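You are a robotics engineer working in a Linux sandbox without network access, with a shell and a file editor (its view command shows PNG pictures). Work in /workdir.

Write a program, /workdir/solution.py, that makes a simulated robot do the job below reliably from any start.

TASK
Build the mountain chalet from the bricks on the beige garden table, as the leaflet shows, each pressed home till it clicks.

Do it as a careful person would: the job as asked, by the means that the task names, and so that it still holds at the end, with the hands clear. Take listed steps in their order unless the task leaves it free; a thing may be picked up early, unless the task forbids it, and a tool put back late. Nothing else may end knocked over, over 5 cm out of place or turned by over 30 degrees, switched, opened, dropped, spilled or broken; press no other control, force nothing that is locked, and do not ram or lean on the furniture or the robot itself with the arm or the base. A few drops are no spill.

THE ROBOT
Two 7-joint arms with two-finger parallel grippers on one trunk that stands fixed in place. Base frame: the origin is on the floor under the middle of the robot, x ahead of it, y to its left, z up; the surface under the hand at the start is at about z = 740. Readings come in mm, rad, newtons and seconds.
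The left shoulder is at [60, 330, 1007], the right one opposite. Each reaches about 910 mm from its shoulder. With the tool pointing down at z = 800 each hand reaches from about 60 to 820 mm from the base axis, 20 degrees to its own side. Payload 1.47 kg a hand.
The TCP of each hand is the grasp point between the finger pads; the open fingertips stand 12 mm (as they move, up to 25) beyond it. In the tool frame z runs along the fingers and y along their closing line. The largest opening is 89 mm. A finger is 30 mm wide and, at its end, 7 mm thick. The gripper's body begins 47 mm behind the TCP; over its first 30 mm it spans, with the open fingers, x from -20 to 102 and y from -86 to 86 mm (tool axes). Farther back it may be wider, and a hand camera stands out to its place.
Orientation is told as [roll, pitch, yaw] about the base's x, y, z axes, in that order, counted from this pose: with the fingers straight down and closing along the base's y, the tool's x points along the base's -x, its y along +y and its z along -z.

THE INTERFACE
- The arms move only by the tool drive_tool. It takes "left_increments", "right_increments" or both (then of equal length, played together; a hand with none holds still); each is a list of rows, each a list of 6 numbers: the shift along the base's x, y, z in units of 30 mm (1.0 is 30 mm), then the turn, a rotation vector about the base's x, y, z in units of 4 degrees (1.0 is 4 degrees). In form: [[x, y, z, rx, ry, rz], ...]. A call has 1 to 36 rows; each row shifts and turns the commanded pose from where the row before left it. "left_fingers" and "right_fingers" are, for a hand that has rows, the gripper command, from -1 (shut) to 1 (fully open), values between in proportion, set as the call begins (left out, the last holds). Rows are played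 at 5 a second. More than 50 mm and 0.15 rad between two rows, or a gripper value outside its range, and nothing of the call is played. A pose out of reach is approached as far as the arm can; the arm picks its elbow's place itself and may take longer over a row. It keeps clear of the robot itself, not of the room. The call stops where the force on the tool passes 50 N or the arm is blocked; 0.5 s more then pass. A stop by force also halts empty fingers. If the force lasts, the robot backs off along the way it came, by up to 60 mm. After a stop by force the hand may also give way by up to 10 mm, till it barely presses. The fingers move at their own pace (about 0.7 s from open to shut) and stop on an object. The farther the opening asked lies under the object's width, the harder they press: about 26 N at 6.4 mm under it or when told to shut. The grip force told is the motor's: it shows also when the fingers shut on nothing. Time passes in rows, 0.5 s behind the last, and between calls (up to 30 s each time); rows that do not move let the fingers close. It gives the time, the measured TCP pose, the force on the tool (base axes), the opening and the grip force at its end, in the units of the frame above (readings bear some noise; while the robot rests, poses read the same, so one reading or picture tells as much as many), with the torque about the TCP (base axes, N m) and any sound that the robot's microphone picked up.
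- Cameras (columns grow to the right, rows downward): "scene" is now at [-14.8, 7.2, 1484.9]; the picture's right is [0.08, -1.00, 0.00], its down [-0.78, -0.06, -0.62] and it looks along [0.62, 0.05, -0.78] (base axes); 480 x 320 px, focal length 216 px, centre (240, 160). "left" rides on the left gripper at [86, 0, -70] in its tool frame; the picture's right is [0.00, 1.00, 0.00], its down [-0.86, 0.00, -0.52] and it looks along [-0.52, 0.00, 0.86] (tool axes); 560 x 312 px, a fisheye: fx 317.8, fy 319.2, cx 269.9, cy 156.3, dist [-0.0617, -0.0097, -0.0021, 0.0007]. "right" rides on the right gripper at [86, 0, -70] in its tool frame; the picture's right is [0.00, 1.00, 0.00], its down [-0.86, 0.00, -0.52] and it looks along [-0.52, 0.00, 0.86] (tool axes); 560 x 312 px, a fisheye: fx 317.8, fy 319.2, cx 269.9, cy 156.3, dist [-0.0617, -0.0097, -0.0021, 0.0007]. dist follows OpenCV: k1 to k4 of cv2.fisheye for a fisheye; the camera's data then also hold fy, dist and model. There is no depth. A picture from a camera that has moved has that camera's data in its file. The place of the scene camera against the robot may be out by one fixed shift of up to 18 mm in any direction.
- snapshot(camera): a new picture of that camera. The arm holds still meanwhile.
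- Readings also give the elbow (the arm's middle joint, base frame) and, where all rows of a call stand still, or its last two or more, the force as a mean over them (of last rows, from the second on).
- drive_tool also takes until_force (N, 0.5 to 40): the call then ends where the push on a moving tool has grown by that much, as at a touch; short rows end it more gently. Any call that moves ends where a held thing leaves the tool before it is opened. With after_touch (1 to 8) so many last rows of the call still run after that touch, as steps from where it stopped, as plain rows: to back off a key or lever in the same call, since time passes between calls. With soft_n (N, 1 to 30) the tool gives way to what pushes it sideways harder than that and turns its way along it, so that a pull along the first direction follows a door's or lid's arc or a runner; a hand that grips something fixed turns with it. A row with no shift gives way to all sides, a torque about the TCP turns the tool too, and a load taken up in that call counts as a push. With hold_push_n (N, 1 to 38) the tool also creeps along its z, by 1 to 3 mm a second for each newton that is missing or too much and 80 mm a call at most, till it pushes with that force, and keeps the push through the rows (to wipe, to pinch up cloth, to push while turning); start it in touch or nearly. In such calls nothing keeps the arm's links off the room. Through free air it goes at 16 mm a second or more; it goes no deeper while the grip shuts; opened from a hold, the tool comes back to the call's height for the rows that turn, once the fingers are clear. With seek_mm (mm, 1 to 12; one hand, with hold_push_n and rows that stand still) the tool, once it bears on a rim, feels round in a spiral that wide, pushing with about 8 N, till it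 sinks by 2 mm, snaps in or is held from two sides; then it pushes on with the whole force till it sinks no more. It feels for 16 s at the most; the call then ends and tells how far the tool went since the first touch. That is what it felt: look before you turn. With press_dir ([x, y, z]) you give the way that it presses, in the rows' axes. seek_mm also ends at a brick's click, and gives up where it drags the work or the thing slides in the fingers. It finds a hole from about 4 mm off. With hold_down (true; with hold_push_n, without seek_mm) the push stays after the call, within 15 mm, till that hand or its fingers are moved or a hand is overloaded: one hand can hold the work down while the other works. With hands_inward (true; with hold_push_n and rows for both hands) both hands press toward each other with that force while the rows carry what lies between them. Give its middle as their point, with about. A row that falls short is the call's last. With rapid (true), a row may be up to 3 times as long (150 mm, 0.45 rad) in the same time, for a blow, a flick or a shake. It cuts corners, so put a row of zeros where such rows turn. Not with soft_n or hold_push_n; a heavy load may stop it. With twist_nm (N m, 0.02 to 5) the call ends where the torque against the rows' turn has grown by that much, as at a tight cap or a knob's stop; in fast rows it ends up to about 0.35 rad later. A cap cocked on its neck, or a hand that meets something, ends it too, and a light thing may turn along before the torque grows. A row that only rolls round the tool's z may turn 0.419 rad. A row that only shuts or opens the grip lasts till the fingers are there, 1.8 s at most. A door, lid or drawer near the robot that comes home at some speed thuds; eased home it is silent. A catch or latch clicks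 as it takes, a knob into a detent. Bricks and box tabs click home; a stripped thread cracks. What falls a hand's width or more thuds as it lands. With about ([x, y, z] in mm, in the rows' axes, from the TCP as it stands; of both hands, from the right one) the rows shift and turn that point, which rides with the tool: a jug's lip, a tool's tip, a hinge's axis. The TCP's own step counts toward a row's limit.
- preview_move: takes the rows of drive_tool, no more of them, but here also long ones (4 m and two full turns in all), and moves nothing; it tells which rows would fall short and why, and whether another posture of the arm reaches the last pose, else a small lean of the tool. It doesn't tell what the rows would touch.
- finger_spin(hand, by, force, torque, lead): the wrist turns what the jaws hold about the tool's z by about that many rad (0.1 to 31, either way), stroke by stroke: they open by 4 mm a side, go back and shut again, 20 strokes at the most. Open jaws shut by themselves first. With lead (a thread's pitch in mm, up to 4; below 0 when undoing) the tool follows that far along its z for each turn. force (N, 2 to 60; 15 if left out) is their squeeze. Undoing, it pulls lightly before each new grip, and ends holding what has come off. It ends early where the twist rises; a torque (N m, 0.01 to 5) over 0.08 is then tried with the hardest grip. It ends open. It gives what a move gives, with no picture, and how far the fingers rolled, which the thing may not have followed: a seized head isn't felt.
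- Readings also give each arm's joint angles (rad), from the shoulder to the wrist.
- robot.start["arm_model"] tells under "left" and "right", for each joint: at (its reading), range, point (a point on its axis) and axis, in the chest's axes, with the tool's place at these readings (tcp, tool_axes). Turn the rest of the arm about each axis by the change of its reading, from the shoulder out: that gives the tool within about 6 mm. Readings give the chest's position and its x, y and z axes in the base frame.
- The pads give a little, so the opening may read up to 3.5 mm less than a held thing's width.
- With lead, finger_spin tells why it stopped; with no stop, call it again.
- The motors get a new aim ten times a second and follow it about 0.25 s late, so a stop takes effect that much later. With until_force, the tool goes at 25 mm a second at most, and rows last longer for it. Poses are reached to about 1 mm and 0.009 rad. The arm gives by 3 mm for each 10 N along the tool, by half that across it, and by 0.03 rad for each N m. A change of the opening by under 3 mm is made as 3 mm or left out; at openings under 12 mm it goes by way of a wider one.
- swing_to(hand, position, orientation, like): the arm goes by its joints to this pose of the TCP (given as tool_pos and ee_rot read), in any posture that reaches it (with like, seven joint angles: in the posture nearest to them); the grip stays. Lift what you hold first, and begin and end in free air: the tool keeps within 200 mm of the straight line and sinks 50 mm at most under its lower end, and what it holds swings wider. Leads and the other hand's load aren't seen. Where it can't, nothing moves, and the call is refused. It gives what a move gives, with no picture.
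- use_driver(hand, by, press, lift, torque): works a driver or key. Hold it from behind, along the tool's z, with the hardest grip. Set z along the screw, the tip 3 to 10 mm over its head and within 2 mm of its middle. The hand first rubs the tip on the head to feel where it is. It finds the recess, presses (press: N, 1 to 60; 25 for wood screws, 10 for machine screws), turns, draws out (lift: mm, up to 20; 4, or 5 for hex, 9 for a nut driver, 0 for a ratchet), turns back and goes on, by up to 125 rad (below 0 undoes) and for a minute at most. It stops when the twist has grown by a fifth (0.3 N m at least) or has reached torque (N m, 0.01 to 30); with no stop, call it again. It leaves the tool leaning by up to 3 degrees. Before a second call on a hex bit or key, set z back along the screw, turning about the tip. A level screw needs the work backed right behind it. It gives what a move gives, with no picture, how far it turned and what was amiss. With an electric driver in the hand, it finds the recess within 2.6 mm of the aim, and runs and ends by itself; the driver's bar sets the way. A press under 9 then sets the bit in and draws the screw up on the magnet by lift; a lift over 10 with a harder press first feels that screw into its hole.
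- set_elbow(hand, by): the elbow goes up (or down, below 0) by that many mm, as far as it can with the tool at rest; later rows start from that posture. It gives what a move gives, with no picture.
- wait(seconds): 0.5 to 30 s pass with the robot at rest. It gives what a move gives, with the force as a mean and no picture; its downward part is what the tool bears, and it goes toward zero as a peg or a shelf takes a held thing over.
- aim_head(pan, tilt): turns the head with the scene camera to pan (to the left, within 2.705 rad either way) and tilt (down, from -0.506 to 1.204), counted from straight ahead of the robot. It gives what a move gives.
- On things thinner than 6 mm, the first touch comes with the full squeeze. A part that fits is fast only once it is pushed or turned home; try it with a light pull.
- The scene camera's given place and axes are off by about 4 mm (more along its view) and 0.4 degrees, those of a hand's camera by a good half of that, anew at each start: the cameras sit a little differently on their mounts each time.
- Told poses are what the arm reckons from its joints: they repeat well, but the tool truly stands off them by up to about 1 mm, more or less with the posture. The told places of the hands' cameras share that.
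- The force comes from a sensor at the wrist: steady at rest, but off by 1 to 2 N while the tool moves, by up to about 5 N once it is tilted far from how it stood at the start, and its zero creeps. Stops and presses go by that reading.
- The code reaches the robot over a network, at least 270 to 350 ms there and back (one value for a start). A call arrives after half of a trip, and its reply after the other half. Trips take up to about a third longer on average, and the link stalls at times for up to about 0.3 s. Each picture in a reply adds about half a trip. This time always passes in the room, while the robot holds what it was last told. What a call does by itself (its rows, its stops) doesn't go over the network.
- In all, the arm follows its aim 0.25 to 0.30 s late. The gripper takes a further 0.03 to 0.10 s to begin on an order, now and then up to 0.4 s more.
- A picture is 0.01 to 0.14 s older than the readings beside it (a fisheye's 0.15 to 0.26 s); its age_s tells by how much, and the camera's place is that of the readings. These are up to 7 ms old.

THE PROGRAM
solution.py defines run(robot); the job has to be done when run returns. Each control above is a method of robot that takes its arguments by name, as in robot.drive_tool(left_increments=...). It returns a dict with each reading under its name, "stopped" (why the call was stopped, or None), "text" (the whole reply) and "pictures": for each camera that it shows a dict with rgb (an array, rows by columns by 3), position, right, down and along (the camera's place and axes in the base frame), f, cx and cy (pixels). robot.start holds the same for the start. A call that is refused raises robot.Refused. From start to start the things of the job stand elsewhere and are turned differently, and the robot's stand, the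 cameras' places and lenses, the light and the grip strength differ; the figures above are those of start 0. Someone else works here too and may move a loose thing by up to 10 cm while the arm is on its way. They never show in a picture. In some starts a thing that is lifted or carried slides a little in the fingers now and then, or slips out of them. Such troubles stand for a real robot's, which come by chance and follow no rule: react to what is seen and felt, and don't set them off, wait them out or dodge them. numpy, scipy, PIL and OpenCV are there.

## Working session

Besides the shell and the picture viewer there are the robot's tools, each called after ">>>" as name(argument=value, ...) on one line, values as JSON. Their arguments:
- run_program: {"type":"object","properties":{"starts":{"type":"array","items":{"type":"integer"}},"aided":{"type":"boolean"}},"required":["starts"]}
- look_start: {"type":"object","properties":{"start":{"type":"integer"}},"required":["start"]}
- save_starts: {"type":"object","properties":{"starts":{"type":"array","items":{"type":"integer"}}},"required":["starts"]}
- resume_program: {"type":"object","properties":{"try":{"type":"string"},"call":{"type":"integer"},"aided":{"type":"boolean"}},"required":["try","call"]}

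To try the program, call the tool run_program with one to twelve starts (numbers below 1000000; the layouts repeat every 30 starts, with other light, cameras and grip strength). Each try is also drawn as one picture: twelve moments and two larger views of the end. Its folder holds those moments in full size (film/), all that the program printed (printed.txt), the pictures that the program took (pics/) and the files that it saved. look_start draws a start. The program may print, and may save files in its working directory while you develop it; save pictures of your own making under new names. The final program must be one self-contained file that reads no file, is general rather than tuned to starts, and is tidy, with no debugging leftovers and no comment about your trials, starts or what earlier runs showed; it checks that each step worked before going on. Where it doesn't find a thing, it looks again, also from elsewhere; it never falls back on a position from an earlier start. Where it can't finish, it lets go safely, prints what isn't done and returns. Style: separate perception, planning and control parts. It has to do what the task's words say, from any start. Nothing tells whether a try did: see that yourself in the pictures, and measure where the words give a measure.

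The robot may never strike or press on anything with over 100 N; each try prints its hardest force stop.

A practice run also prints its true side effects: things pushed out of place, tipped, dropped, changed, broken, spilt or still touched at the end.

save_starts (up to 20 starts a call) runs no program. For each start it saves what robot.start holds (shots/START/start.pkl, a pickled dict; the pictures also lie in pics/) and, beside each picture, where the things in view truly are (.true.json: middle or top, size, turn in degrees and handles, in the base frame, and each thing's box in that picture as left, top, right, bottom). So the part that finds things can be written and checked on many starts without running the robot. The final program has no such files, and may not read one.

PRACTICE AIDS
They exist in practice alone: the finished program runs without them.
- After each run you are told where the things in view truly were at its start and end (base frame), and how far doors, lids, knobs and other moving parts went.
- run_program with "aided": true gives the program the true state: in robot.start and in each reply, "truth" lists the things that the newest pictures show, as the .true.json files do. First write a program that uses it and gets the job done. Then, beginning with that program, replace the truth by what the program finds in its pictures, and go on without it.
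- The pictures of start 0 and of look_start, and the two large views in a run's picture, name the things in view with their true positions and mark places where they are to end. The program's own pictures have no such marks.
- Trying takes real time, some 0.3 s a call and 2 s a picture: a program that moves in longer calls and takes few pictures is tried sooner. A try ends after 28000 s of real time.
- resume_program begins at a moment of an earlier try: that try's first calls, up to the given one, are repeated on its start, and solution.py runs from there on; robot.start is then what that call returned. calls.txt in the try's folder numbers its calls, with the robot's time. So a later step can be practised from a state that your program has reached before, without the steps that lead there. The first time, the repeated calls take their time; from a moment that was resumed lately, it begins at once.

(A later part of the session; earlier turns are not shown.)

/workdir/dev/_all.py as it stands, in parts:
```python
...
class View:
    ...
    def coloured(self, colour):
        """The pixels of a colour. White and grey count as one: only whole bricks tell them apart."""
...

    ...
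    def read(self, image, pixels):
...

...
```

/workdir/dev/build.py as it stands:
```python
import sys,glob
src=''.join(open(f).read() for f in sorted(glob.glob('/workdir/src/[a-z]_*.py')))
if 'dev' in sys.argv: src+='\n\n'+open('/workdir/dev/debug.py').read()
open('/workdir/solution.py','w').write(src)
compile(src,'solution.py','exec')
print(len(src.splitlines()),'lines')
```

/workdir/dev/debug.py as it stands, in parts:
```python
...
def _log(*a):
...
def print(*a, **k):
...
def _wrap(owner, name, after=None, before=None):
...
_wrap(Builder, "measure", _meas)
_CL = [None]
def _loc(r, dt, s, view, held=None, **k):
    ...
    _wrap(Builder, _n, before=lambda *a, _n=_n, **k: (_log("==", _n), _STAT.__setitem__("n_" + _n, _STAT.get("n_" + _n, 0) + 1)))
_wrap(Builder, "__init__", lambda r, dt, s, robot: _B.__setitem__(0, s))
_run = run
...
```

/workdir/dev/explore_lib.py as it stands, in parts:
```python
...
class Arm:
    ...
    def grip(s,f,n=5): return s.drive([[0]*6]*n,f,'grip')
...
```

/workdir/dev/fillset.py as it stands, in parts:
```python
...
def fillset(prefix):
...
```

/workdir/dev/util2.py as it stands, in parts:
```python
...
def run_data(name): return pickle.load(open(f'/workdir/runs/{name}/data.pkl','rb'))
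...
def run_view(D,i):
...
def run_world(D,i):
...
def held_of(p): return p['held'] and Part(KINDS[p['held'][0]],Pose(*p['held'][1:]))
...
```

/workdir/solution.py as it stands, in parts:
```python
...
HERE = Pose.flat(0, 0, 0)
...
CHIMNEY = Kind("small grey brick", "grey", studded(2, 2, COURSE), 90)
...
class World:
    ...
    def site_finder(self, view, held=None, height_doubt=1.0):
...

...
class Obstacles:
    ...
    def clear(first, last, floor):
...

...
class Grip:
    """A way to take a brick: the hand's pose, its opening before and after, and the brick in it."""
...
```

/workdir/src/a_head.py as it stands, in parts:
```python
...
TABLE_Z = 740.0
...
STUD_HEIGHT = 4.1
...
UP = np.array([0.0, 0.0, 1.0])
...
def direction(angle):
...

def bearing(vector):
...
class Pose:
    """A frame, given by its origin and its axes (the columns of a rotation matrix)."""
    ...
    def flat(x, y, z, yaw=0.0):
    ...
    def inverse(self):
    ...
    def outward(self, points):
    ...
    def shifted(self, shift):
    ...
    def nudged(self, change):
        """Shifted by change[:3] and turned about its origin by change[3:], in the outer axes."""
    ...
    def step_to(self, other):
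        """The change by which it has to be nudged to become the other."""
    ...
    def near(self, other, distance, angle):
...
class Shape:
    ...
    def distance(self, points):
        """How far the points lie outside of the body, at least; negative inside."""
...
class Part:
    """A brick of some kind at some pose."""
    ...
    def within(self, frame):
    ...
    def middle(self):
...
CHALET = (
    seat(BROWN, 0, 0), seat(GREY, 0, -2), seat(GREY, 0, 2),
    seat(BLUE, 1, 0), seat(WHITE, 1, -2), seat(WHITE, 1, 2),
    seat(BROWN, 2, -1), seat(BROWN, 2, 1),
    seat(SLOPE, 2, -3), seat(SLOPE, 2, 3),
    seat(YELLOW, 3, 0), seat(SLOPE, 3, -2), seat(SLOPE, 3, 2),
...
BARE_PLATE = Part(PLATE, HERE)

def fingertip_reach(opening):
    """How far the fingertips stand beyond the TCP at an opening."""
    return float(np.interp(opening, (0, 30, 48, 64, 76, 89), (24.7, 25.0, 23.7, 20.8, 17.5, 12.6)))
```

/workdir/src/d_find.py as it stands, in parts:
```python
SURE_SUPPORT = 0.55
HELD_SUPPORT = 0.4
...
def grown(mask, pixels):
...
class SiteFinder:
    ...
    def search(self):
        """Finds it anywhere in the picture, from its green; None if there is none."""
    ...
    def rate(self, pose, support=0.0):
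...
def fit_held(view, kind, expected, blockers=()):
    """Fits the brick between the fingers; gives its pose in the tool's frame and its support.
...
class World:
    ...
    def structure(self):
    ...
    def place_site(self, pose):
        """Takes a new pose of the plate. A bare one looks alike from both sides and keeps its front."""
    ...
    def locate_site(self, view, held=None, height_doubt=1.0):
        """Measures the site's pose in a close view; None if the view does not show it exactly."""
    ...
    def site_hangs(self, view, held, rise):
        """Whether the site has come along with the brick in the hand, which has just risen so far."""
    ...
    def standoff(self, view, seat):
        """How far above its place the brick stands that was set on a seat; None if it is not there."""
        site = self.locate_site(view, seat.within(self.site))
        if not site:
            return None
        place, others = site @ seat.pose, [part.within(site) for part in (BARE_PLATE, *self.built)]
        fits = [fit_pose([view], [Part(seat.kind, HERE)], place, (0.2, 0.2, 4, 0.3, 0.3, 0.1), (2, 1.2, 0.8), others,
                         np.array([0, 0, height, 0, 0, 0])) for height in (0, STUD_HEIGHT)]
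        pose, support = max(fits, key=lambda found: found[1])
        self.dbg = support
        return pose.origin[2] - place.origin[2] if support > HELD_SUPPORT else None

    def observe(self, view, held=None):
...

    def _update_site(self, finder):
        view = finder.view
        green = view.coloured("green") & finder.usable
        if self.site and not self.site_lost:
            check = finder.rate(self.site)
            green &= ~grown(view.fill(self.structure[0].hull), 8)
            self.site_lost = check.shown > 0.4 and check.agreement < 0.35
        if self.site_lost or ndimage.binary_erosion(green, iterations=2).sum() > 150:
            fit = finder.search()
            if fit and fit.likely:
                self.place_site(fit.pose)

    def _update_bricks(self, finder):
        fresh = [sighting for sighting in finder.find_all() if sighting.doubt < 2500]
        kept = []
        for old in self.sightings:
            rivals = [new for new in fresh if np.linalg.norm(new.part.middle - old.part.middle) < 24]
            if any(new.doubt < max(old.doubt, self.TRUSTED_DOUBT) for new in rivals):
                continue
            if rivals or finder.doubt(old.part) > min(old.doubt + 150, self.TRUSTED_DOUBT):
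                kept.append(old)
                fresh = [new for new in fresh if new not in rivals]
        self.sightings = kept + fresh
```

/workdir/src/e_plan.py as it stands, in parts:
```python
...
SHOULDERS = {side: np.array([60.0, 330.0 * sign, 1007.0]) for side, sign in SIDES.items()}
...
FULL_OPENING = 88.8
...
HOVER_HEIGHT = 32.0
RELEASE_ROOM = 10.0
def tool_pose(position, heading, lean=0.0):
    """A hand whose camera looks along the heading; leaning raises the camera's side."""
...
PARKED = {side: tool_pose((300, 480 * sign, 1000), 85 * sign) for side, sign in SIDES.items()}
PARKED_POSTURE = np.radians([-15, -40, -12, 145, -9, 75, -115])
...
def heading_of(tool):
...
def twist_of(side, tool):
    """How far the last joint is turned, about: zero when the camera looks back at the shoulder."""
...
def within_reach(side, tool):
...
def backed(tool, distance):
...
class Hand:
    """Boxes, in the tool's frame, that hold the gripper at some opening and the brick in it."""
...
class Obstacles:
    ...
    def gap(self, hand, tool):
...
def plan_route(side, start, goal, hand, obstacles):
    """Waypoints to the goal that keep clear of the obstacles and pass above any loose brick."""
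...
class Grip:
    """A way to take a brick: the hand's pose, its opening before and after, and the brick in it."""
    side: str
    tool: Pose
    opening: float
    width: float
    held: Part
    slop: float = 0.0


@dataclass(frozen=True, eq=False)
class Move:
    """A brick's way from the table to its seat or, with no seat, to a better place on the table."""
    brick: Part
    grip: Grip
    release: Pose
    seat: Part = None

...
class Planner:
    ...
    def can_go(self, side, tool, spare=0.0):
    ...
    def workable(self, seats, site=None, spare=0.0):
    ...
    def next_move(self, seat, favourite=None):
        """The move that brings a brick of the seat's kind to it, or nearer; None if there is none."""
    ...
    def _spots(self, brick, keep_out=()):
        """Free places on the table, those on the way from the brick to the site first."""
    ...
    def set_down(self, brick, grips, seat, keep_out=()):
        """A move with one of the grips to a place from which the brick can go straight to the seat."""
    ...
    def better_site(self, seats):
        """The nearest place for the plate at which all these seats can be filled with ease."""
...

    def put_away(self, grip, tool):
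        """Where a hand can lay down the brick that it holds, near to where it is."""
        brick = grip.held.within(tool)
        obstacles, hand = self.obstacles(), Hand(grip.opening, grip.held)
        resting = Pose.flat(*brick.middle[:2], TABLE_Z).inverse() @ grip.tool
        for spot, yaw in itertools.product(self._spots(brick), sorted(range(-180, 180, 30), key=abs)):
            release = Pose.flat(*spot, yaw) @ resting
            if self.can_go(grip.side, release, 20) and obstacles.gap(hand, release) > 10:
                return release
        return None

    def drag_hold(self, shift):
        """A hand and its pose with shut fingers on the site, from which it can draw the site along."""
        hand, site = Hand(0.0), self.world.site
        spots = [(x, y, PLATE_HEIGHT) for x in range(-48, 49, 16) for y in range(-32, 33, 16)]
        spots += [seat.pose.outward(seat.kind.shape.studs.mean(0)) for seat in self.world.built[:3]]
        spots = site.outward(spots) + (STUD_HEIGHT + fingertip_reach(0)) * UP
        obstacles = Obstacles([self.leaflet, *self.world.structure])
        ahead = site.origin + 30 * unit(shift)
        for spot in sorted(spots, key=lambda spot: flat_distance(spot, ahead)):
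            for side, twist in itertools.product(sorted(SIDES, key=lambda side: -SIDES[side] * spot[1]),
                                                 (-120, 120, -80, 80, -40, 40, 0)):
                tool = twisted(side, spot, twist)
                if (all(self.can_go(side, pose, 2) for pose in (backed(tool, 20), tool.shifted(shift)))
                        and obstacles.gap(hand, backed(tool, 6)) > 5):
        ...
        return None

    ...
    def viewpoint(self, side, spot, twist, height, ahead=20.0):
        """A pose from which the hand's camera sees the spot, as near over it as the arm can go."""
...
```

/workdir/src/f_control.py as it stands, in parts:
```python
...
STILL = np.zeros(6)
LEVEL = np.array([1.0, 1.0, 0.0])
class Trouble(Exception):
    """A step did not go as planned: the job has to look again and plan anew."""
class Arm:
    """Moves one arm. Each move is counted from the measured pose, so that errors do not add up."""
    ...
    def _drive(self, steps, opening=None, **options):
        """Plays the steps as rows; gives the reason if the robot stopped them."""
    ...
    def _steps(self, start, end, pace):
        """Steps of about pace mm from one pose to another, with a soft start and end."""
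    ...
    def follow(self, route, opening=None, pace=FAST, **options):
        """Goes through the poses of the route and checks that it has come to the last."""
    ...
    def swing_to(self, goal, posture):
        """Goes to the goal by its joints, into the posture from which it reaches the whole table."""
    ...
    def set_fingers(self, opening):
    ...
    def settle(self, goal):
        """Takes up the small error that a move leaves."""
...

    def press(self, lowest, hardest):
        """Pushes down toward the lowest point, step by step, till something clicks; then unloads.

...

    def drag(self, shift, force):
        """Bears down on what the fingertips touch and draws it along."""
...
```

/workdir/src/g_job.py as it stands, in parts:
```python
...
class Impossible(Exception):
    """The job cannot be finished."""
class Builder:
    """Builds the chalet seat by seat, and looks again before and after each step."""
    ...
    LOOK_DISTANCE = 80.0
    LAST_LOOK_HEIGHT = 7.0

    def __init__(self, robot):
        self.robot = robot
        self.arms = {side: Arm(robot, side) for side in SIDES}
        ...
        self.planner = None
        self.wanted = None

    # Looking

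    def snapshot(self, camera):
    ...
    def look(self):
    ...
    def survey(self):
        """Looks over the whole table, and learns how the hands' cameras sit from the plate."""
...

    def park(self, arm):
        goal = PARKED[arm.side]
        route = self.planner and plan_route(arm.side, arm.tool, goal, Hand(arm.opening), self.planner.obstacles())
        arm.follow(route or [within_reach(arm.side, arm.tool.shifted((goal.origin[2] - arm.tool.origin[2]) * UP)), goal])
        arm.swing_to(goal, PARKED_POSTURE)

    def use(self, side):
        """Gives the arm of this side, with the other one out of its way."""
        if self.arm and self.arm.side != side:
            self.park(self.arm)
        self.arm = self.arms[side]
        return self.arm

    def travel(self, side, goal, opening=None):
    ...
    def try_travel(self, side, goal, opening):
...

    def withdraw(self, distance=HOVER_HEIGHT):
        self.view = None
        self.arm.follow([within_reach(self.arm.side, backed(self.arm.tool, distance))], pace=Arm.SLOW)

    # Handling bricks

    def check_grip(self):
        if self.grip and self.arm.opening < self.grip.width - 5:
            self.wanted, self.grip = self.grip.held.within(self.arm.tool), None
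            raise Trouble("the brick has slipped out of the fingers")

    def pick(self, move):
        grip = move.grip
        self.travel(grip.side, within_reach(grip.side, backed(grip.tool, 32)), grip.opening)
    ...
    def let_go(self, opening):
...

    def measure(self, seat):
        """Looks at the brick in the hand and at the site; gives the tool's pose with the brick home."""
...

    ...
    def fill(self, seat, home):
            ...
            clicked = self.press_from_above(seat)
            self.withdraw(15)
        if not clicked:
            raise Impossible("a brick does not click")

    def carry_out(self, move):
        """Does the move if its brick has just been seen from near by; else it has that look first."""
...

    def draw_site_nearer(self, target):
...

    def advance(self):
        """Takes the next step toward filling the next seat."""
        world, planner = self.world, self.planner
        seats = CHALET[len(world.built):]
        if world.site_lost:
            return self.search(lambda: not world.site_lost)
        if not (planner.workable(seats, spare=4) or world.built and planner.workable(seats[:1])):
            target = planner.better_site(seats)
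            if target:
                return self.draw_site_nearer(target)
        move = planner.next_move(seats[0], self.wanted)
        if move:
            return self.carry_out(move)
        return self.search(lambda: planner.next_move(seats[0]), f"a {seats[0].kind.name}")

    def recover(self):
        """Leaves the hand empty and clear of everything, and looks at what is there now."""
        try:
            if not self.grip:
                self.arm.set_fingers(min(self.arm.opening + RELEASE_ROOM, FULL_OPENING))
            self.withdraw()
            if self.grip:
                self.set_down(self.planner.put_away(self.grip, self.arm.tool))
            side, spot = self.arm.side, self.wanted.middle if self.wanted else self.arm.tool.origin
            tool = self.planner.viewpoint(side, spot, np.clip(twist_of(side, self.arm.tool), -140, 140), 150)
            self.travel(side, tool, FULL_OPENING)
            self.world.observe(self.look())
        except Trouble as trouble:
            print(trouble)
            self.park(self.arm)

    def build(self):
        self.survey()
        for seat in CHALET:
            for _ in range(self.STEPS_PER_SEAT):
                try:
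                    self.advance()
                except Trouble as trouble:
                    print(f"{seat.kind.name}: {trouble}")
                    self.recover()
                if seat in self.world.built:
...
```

View /workdir/v/m.png

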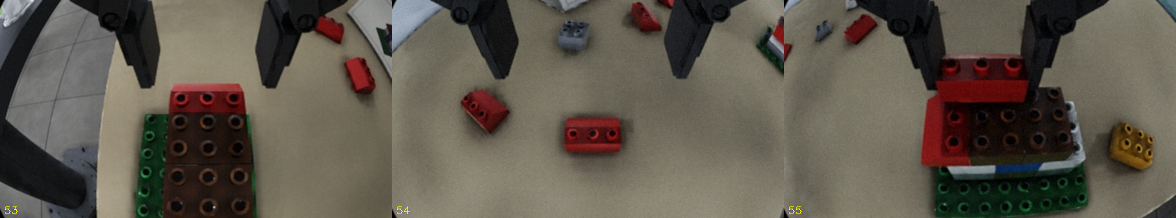

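```bash
cd /workdir && python - <<'E'
s=open('src/d_find.py').read()
s=s.replace("        self.dbg = support\n","")
s=s.replace("return pose.origin[2] - place.origin[2] if support > HELD_SUPPORT else None","return pose.origin[2] - place.origin[2] if support > SURE_SUPPORT else None")
old=s[s.index("    def _update_site(self, finder):"):s.index("    def _update_bricks")]
new='''    def _update_site(self, finder):
        """Gives up the site's known place only if the view clearly speaks against it."""
        view = finder.view
        green, to_beat = view.coloured("green") & finder.usable, -np.inf
        if not self.site_lost:
            check = max(finder.rate(self.site), finder.fit(self.site), key=lambda found: found.merit)
            green &= ~grown(view.fill(self.structure[0].hull), 8)
            self.site_lost, to_beat = check.shown > 0.5 and check.agreement < 0.2, check.merit + 0.6
        if self.site_lost or ndimage.binary_erosion(green, iterations=2).sum() > 150:
            fit = finder.search()
            if fit and fit.likely and (self.site_lost or fit.shown > 0.6 and fit.merit > to_beat):
                self.place_site(fit.pose)

'''
s=s.replace(old,new)
open('src/d_find.py','w').write(s)

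s=open('src/a_head.py').read()
s=s.replace('''def fingertip_reach(opening):''','''def studs_under(seat):
    studs = np.vstack([part.pose.outward(part.kind.shape.studs) for part in (BARE_PLATE, *CHALET)])
    return int((seat.kind.shape.distance(seat.pose.inward(studs + UP)) < 0).sum())


def fingertip_reach(opening):''')
open('src/a_head.py','w').write(s)

s=open('src/f_control.py').read()
old=s[s.index("    def press(self, lowest, hardest):"):s.index("    def drag(self")]
new='''    def shift(self, shift):
        self._drive([*self._steps(self.tool, self.tool.shifted(shift), self.SLOW), STILL])

    def press(self, lowest, gates):
        """Pushes down toward the lowest point, step by step, till something clicks; then unloads.

        A gate is a force and a depth: if by that force the tool has not sunk so deep since the
        first touch, it gives up. The arm sags outward under load, so each step also draws it in.
        """
        start, idle, ordered = self.tool.origin, self.lift, np.zeros(3)
        inward = -direction(bearing(start - SHOULDERS[self.side]))
        self.heard_click, touch = False, None
        while not self.heard_click and self.tool.origin[2] > lowest[2] and ordered[2] > -60:
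            height, load = self.tool.origin[2], self.lift - idle
            touch = (touch or (height, load)) if load > 1.5 else None
            if touch and any(load - touch[1] > force and touch[0] - height < depth for force, depth in gates):
                break
            step = 0.7 * LEVEL * (lowest - self.tool.origin)
            step += 3.5 * (self.SAG_OUTWARD * inward - UP) if touch else -1.6 * UP
            if self._drive([np.append(step, np.zeros(3)), STILL]):
                return self.heard_click
            ordered += step
        self._drive([np.append(self.tool.origin - start - ordered, np.zeros(3)) / 2] * 2 + [STILL])
        return self.heard_click

'''
s=s.replace(old,new)
open('src/f_control.py','w').write(s)

s=open('src/e_plan.py').read()
old=s[s.index("    def put_away(self"):s.index("    def drag_hold")]
new='''    def put_away(self, grip, tool):
        """Where a hand can stand the brick that it holds on the table, near to where it is."""
        obstacles, hand = self.obstacles(), Hand(grip.opening, grip.held)
        brick = grip.held.within(tool)
        for spot, yaw in itertools.product(self._spots(brick), sorted(range(-180, 180, 30), key=abs)):
            release = Pose.flat(*spot, brick.pose.yaw + yaw) @ grip.held.pose.inverse()
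            if self.can_go(grip.side, release, 20) and obstacles.gap(hand, release) > 10:
                return release
        return None

    def press_hold(self, side, seat, heading):
        """The pose of shut fingers on the studs of a brick that is home, turned least from the heading."""
        place = self.world.site @ seat.pose
        top = place.outward(seat.kind.shape.studs.mean(0) * (0.5, 1, 1)) + (STUD_HEIGHT + fingertip_reach(0)) * UP
        return tool_pose(top, place.yaw + 90 * round((heading - place.yaw) / 90))

'''
new=new.replace("def press_hold(self, side, seat, heading)","def press_hold(self, seat, heading)")
s=s.replace(old,new)
open('src/e_plan.py','w').write(s)

s=open('src/g_job.py').read()
s=s.replace('''    LAST_LOOK_HEIGHT = 7.0
''','''    LAST_LOOK_HEIGHT = 7.0
    SEATED = 1.5
    TAPS = ((0, 0), (-0.7, 0), (0.7, 0), (0, -0.7), (0, 0.7), (-1.4, 0), (1.4, 0))
''')
s=s.replace('''        self.wanted = None

    # Looking''','''        self.wanted = None
        self.unsure = False

    # Looking''')
old=s[s.index("    def park(self, arm):"):s.index("    def use(self, side):")]
new='''    def park(self, arm):
        goal = PARKED[arm.side]
        route = self.planner and plan_route(arm.side, arm.tool, goal, Hand(arm.opening), self.planner.obstacles())
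        try:
            arm.follow(route or [within_reach(arm.side, arm.tool.shifted((goal.origin - arm.tool.origin) * UP))])
        except Trouble as trouble:
            print(trouble)
            arm.shift(np.clip(goal.origin - arm.tool.origin, 0, 150) * UP)
        arm.swing_to(goal, PARKED_POSTURE)

'''
s=s.replace(old,new)
old=s[s.index("    def withdraw(self"):s.index("    # Handling bricks")]
new='''    def withdraw(self, distance=HOVER_HEIGHT):
        self.view = None
        self.arm.shift(within_reach(self.arm.side, backed(self.arm.tool, distance)).origin - self.arm.tool.origin)

    def look_at(self, spot, height):
        """Looks at a spot from above, with the hand in use if it can get there."""
        twist = np.clip(twist_of(self.arm.side, self.arm.tool), -140, 140)
        tool = self.planner.viewpoint(self.arm.side, spot, twist, height)
        if tool:
            self.try_travel(self.arm.side, tool, FULL_OPENING)
        return self.look()

'''
s=s.replace(old,new)
old=s[s.index("    def measure(self, seat):"):s.index("    def carry_out(self")]
new='''    def put_away(self):
        release = self.planner.put_away(self.grip, self.arm.tool)
        if not release:
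            raise Impossible("there is no room to lay down the brick in the hand")
        self.set_down(release)

    def measure(self, seat):
        """Looks at the brick in the hand and at the site; gives the tool's pose with the brick home."""
        view = self.look()
        kind = self.grip.held.kind
        pose, support = fit_held(view, kind, self.grip.held.pose, self.world.structure)
        if support < HELD_SUPPORT:
            raise Trouble("the brick in the hand cannot be made out")
        self.grip = replace(self.grip, held=Part(kind, pose))
        if not self.grip.square:
            raise Trouble("the brick has slid in the fingers")
        site = self.world.locate_site(view, self.grip.held.within(view.tool))
        if not site:
            self.world.site_lost = True
            raise Trouble("the plate is not where it was")
        home = self.world.site.shifted((site.origin[2] - TABLE_Z) * UP) @ seat.pose @ pose.inverse()
        return self.arm.tool.nudged(view.tool.step_to(home))

    def align(self, seat, home):
        """Brings the brick to just above the studs of its seat, coming in clear of its neighbour."""
        side = self.arm.side
        for _ in range(5):
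            aside = 3.5 * np.sign(seat.pose.origin[0]) * self.world.site.axes[:, 0]
            self.travel(side, home.shifted(aside + HOVER_HEIGHT * UP))
            former, home = home, self.measure(seat)
            if not self.planner.can_go(side, home):
                break
            if home.near(former, 15, 10):
                above = home.shifted(self.LAST_LOOK_HEIGHT * UP)
                self.arm.follow([home.shifted(aside + (HOVER_HEIGHT - 3) * UP), above.shifted(aside), above], pace=Arm.SLOW)
                self.check_grip()
                former, home = home, self.measure(seat)
                if home.near(former, 5, 4):
                    return home
        raise Trouble("the brick cannot be brought over its seat")

    def press_on(self, seat, home):
        """Presses the brick in the hand onto its seat; tells whether it has clicked.

        Studs that have found their holes give a little under a light push, and go home under a
        firm one. Else it gives up early, before the brick slides in the fingers.
        """
        studs = studs_under(seat)
        self.arm.settle(home.shifted((STUD_HEIGHT + 1.2) * UP))
        return self.arm.press(home.origin - 2 * UP, [(1.3 * studs, 0.22), (3.0 * studs, 2.0), (4.0 * studs, np.inf)])

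    def has_caught(self):
        """Lifts the brick a little to see whether the plate comes along; if so, sets both down again."""
        start = self.arm.tool
        self.arm.shift(6 * UP)
        view = self.look()
        if not self.world.site_hangs(view, self.grip.held.within(view.tool), self.arm.tool.origin[2] - start.origin[2]):
            return False
        self.arm.touch(start.shifted(-2 * UP), 3.0)
        return True

    def press_from_above(self, seat):
        """Presses with shut fingers on the studs of a brick that has caught but is not home."""
        home = self.planner.press_hold(seat, heading_of(self.arm.tool))
        self.travel(self.arm.side, home.shifted(12 * UP), 0.0)
        self.arm.settle(home.shifted(5.5 * UP))
        clicked = self.arm.press(home.origin - 3 * UP, [(36, np.inf)])
        self.withdraw(15)
        return clicked

    def confirm(self, seat, clicked):
        """Looks whether the brick that was let go is home on its seat, and presses it till it is."""
        standoff = self.world.standoff(self.look(), seat)
        for presses in range(3):
            if standoff is None or presses:
                standoff = self.world.standoff(self.look_at(seat.within(self.world.site).middle, seat.middle[2] + 70), seat)
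            home = clicked if standoff is None else standoff < self.SEATED and (clicked or presses == 2)
            if home:
                return self.world.built.append(seat)
            if standoff is not None and presses < 2:
                clicked |= self.press_from_above(seat)
        self.wanted = seat.within(self.world.site)
        raise Trouble("the brick is not home on its seat")

    def fill(self, seat, home):
        home = self.align(seat, home)
        for offset in self.TAPS:
            clicked = self.press_on(seat, home.shifted(home.axes[:, :2] @ offset))
            if clicked or self.has_caught():
                self.let_go(self.grip.width + RELEASE_ROOM)
                self.withdraw()
                return self.confirm(seat, clicked)
            self.check_grip()
            home = self.measure(seat)
        raise Trouble("the brick does not catch on the studs")

'''
s=s.replace(old,new)
s=s.replace('''        self.withdraw(15)
        self.travel(side, self.planner.viewpoint(side, target.origin, twist_of(side, tool), 120), FULL_OPENING)
        self.world.site_lost = not self.world.locate_site(self.look())
''','''        self.withdraw(15)
        self.world.site_lost = not self.world.locate_site(self.look_at(target.origin, 120))
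''')
old=s[s.index("    def advance(self):"):]
new='''    def advance(self):
        """Takes the next step toward filling the next seat."""
        world, planner = self.world, self.planner
        seats = CHALET[len(world.built):]
        if self.grip:
            return self.put_away()
        if self.unsure:
            self.unsure = False
            return world.observe(self.look_at(self.wanted.middle if self.wanted else self.arm.tool.origin, 150))
        if world.site_lost:
            return self.search(lambda: not world.site_lost)
        if not (planner.workable(seats, spare=4) or world.built and planner.workable(seats[:1])):
            target = planner.better_site(seats)
            if target:
                return self.draw_site_nearer(target)
        move = planner.next_move(seats[0], self.wanted)
        if move:
            return self.carry_out(move)
        return self.search(lambda: planner.next_move(seats[0]), f"a {seats[0].kind.name}")

    def back_off(self):
        """Gets the hand clear of whatever it has met; the next steps empty it and look again."""
        if not self.grip:
            self.arm.set_fingers(min(self.arm.opening + RELEASE_ROOM, FULL_OPENING))
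        self.withdraw()
        self.unsure = True

    def build(self):
        self.survey()
        for seat in CHALET:
            for _ in range(self.STEPS_PER_SEAT):
                try:
                    self.advance()
                except Trouble as trouble:
                    print(f"{seat.kind.name}: {trouble}")
                    self.back_off()
                if seat in self.world.built:
                    break
            else:
                raise Impossible(f"the next {seat.kind.name} could not be set in")

    def leave(self):
        """Lets go of what the hand still holds, as low as it can, and takes the hand away."""
        if self.grip:
            self.arm.touch(self.arm.tool.shifted((TABLE_Z - self.arm.tool.origin[2]) * UP), 3.5)
            self.let_go(self.grip.opening)
            self.withdraw()
        if self.arm:
            self.park(self.arm)


def run(robot):
    builder = Builder(robot)
    try:
        builder.build()
        print("The chalet is built.")
    except (Impossible, Trouble, robot.Refused) as reason:
        left = len(CHALET) - len(builder.world.built if builder.world else ())
        print(f"Not done: {left} bricks are not set in, since {reason}.")
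    builder.leave()
'''
s=s.replace(old,new)
open('src/g_job.py','w').write(s)

s=open('src/e_plan.py').read()
s=s.replace('''    held: Part
    slop: float = 0.0

''','''    held: Part
    slop: float = 0.0

    @property
    def square(self):
        """Whether the brick sits level and in the middle, with the fingertips clear of the studs below."""
        pose = self.held.pose
        clearance = pose.origin[2] - fingertip_reach(self.width)
        return pose.tilt > 176 and abs(pose.origin[0]) < 5.5 and STUD_HEIGHT + 0.5 < clearance < 14

''')
open('src/e_plan.py','w').write(s)
E
grep -n "def withdraw" -A4 src/g_job.py | head; python - <<'E'
import sys;sys.path.insert(0,'/workdir/dev')
from util import *
print([studs_under(s) for s in CHALET])
E
```

```text
139:    def withdraw(self, distance=HOVER_HEIGHT):
140-        self.view = None
141-        self.arm.shift(within_reach(self.arm.side, backed(self.arm.tool, distance)).origin - self.arm.tool.origin)
142-
143-    def look_at(self, spot, height):
[6, 6, 6, 6, 6, 6, 6, 6, 3, 3, 6, 6, 6, 6, 6, 4]
```

```bash
cd /workdir && python - <<'E'
s=open('src/g_job.py').read()
s=s.replace('''                standoff = self.world.standoff(self.look_at(seat.within(self.world.site).middle, seat.middle[2] + 70), seat)
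''','''                view = self.look_at(seat.within(self.world.site).middle, seat.middle[2] + 65 + 15 * presses)
                standoff = self.world.standoff(view, seat)
''')
open('src/g_job.py','w').write(s)
s=open('dev/debug.py').read()
old=s[s.index("_CL = [None]"):s.index("_wrap(Builder, \"__init__\"")]
new='''_ROWS = []
_wrap(Arm, "_drive", lambda r, dt, s, *a, **k: _ROWS.append((s.tool, s.lift)))
def _prs(r, dt, s, lo, gates):
    _log(f"  PRESS click={r} z-lowest {s.tool.origin-lo}"); _STAT["press%s" % r] = _STAT.get("press%s" % r, 0) + 1
_wrap(Arm, "press", _prs, before=lambda *a: _ROWS.clear())
def _tap(r, dt, s, seat, home=None):
    rows = _ROWS[:-1]; i = next((k for k, q in enumerate(rows) if q[1] > 1.5), 0)
    top = home is None
    home = home or s.planner.press_hold(seat, heading_of(s.arm.tool))
    if not rows: return
    e = home.step_to(rows[i][0]); after = ""
    if r and not top and _EXTRA:
        v = s.look(); pose, sup = fit_held(v, s.grip.held.kind, s.grip.held.pose, s.world.structure); held = Part(s.grip.held.kind, pose).within(v.tool)
        f = s.world.site_finder(v, held).fit(s.world.site); d = (f.pose @ seat.pose).step_to(held.pose)
        after = f"| bias {(d[:3] @ v.tool.axes).round(1)} slip {s.grip.held.pose.step_to(pose)[[0, 2]].round(1)} sup{sup:.2f}"
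    _log(f"TAP s{CHALET.index(seat)} {s.arm.side[0]} {'top ' if top else ''}{'ok' if r else 'XX'} touch{(e[:3] @ home.axes)[:2].round(1)} rot{(e[3:] @ home.axes).round(1)}", " ".join(f"{t.origin[2]-home.origin[2]:.1f}@{f:.0f}" for t, f in rows[i:]), after)
_EXTRA = True
_wrap(Builder, "press_on", _tap); _wrap(Builder, "press_from_above", _tap)
_wrap(World, "standoff", lambda r, dt, s, v, seat: _log(f"  STANDOFF s{CHALET.index(seat)} {r and round(r, 1)}"))
_wrap(World, "site_hangs", lambda r, dt, s, v, h, rise: _log(f"  HANGS {r} rise{rise:.1f}"))
for _n in ("pick", "set_down", "fill", "press_from_above", "back_off", "put_away", "draw_site_nearer", "search", "calibrate"):
    _wrap(Builder, _n, before=lambda *a, _n=_n, **k: (_log("==", _n), _STAT.__setitem__("n_" + _n, _STAT.get("n_" + _n, 0) + 1)))
'''
s=s.replace(old,new)
open('dev/debug.py','w').write(s)
E
python dev/build.py dev && python -m pyflakes solution.py 2>&1 | head; cd dev && cat > t29.py <<'E'
from fillset import *
from multiprocessing import Pool
# held fit on recorded pictures, and the lift test on pictures of a hanging plate
def job(run):
    D=run_data(run);out=[]
    for f in fillset(run):
        i0,i1=f['pics'][0],f['pics'][-1];h=held_of(D['pics'][i0]);w=run_world(D,i1)
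        t=time.time();p0,s0=fit_held(run_view(D,i0),h.kind,h.pose,w.structure);p1,s1=fit_held(run_view(D,i1),h.kind,p0,w.structure)
        g=Grip('left',HERE,60,47.6 if h.kind is not CHIMNEY else 31.6,Part(h.kind,p1))
        out.append((run[9:],f['seat'],*h.pose.step_to(p0)[[0,2,4]],*p0.step_to(p1)[[0,2,4]],s0,s1,time.time()-t,g.square))
    return out
if __name__=='__main__':
    O=sum(Pool(2).map(job,[r.split('/')[-1] for r in sorted(glob.glob('/workdir/runs/01[23]_*'))]),[])
    A=np.array([o[2:] for o in O],float);print(np.percentile(A,[0,5,50,95,100],axis=0))
    for o in O:
        if abs(o[4])>1 or abs(o[7])>1 or abs(o[5])>0.8 or not o[-1]: print(o[:2],np.array(o[2:],float))
E
python t29.py
```

```text
1976 lines
python3.13: No module named pyflakes
[[-2.47 -0.9  -0.03 -0.83 -0.61 -0.02  0.65  0.52  0.16  1.  ]
 [-1.5  -0.57 -0.02 -0.48 -0.4  -0.02  0.67  0.67  0.17  1.  ]
 [-0.54  0.29 -0.   -0.01 -0.01 -0.01  0.77  0.77  0.25  1.  ]
 [ 0.56  0.96  0.01  0.37  0.53  0.    0.85  0.86  0.76  1.  ]
 [ 1.43  3.94  0.02  0.67  3.3   0.02  0.9   0.91  0.91  1.  ]]
('0', 2) [-0.29  1.42  0.01 -0.83  0.82 -0.    0.78  0.75  0.17  1.  ]
```

```bash
cd /workdir/dev && sed -i 's/if abs(o\[4\])>1 or abs(o\[7\])>1 or abs(o\[5\])>0.8 or not o\[-1\]/if abs(o[3])>1.3 or abs(o[6])>1/' t29.py && python t29.py | tail -n +6; cd ..; grep -n "held d" runs/013_start63/log.txt | head -20 | sed -E 's/ +/ /g'
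```

```text
('0', 2) [-0.29  1.42  0.01 -0.83  0.82 -0.    0.78  0.75  0.18  1.  ]
('0', 8) [ 0.07  1.87 -0.01  0.21 -0.18 -0.02  0.65  0.7   0.62  1.  ]
('64', 3) [-0.74  0.71 -0.   -0.29  3.3   0.01  0.72  0.8   0.46  1.  ]
('67', 8) [-1.37  3.94  0.02 -0.59  0.61  0.01  0.74  0.71  0.41  1.  ]
80: held d[ 0.17 0.23 -0.13 0.03 0.1 -0.01] sup0.71 0.0s
85: held d[-0.1 0.03 -0.17 0.01 -0.49 -0. ] sup0.83 0.0s
116: held d[-0.75 0.24 0.58 0.02 -0.16 -0. ] sup0.77 0.0s
121: held d[-0.6 0.03 0.32 0.01 -0.54 -0.01] sup0.79 0.0s
156: held d[-0.77 0.21 -0.5 0.01 -0.12 0.02] sup0.78 0.0s
162: held d[ 0.02 0.02 0.01 -0. 0.09 0.02] sup0.76 0.0s
167: held d[-1.13 -0. 0.6 -0. -1.04 0.01] sup0.77 0.0s
203: held d[-0.19 0.13 -0.85 -0.02 0.07 0.03] sup0.80 0.0s
208: held d[ 0.07 0.03 -0.03 -0.03 0.08 0.03] sup0.77 0.0s
226: held d[-0.77 0.2 -2.83 0.07 -0.83 -0.04] sup0.68 0.0s
243: held d[ 0.16 -0.04 -0.36 0.01 -0.83 -0.02] sup0.75 0.0s
277: held d[-0.12 0.19 -0.3 0.01 0.03 0.01] sup0.76 0.0s
282: held d[-0.16 0.01 0.05 -0.01 -0.23 0.02] sup0.80 0.0s
338: held d[-0.01 0.22 -0.04 -0.01 -0.33 0.02] sup0.79 0.0s
343: held d[-0.13 0.04 -0.05 -0.02 -0.56 0.01] sup0.76 0.0s
379: held d[-0.58 0.23 0.18 0.04 -0.73 -0.02] sup0.76 0.0s
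384: held d[ 0.03 -0.01 0.05 0.02 0.18 -0.02] sup0.74 0.0s
438: held d[-1.38 0.2 0.54 0.04 0.45 -0.01] sup0.70 0.0s
443: held d[-0.88 0.03 0.25 0. -1.29 -0.01] sup0.74 0.0s
480: held d[ 0.78 0.25 0.05 0.03 -0.4 0. ] sup0.68 0.0s
```

```bash
cd /workdir; grep -B3 -E "MEAS seat3 " runs/013_start64/log.txt | grep -E 'held|MEAS|PIC' | sed -E 's/ +/ /g'; grep -B3 -E "MEAS seat8 " runs/013_start67/log.txt | grep -E 'held|MEAS|PIC' | sed -E 's/ +/ /g'
```

```text
 PIC 27 right TRUE blue brick [526.0, -17.0, 808.0] y-66.0 tilt0;
 held d[-0.77 0.27 0.73 0.02 -0.01 0.01] sup0.71 0.0s
 MEAS seat3 err uvz[ 0.54 -0.7 30.64] rot[-0.08 -0.01 0.07]
 PIC 28 right TRUE blue brick [527.0, -18.0, 781.0] y-66.0 tilt1;
 held d[-0.08 0.14 3.28 0.01 0.49 0. ] sup0.81 0.0s
 MEAS seat3 err uvz[0.26 0.02 3.7 ] rot[-0.08 0.41 -0.04]
 PIC 51 left TRUE red sloped brick [709.0, 196.0, 824.0] y85.0 tilt0;
 held d[-1.29 -0.24 3.99 -0.04 0.34 0.01] sup0.75 0.0s
 MEAS seat8 err uvz[-4.57 0.72 27.64] rot[ 0.03 0.07 -0.08]
 PIC 52 left TRUE red sloped brick [708.0, 192.0, 803.0] y85.0 tilt0;
 held d[-0.52 -0.09 0.51 -0.02 -0.1 0.01] sup0.73 0.0s
 MEAS seat8 err uvz[-1.07 -0.28 6.08] rot[ 0.01 0.16 -0.02]
```

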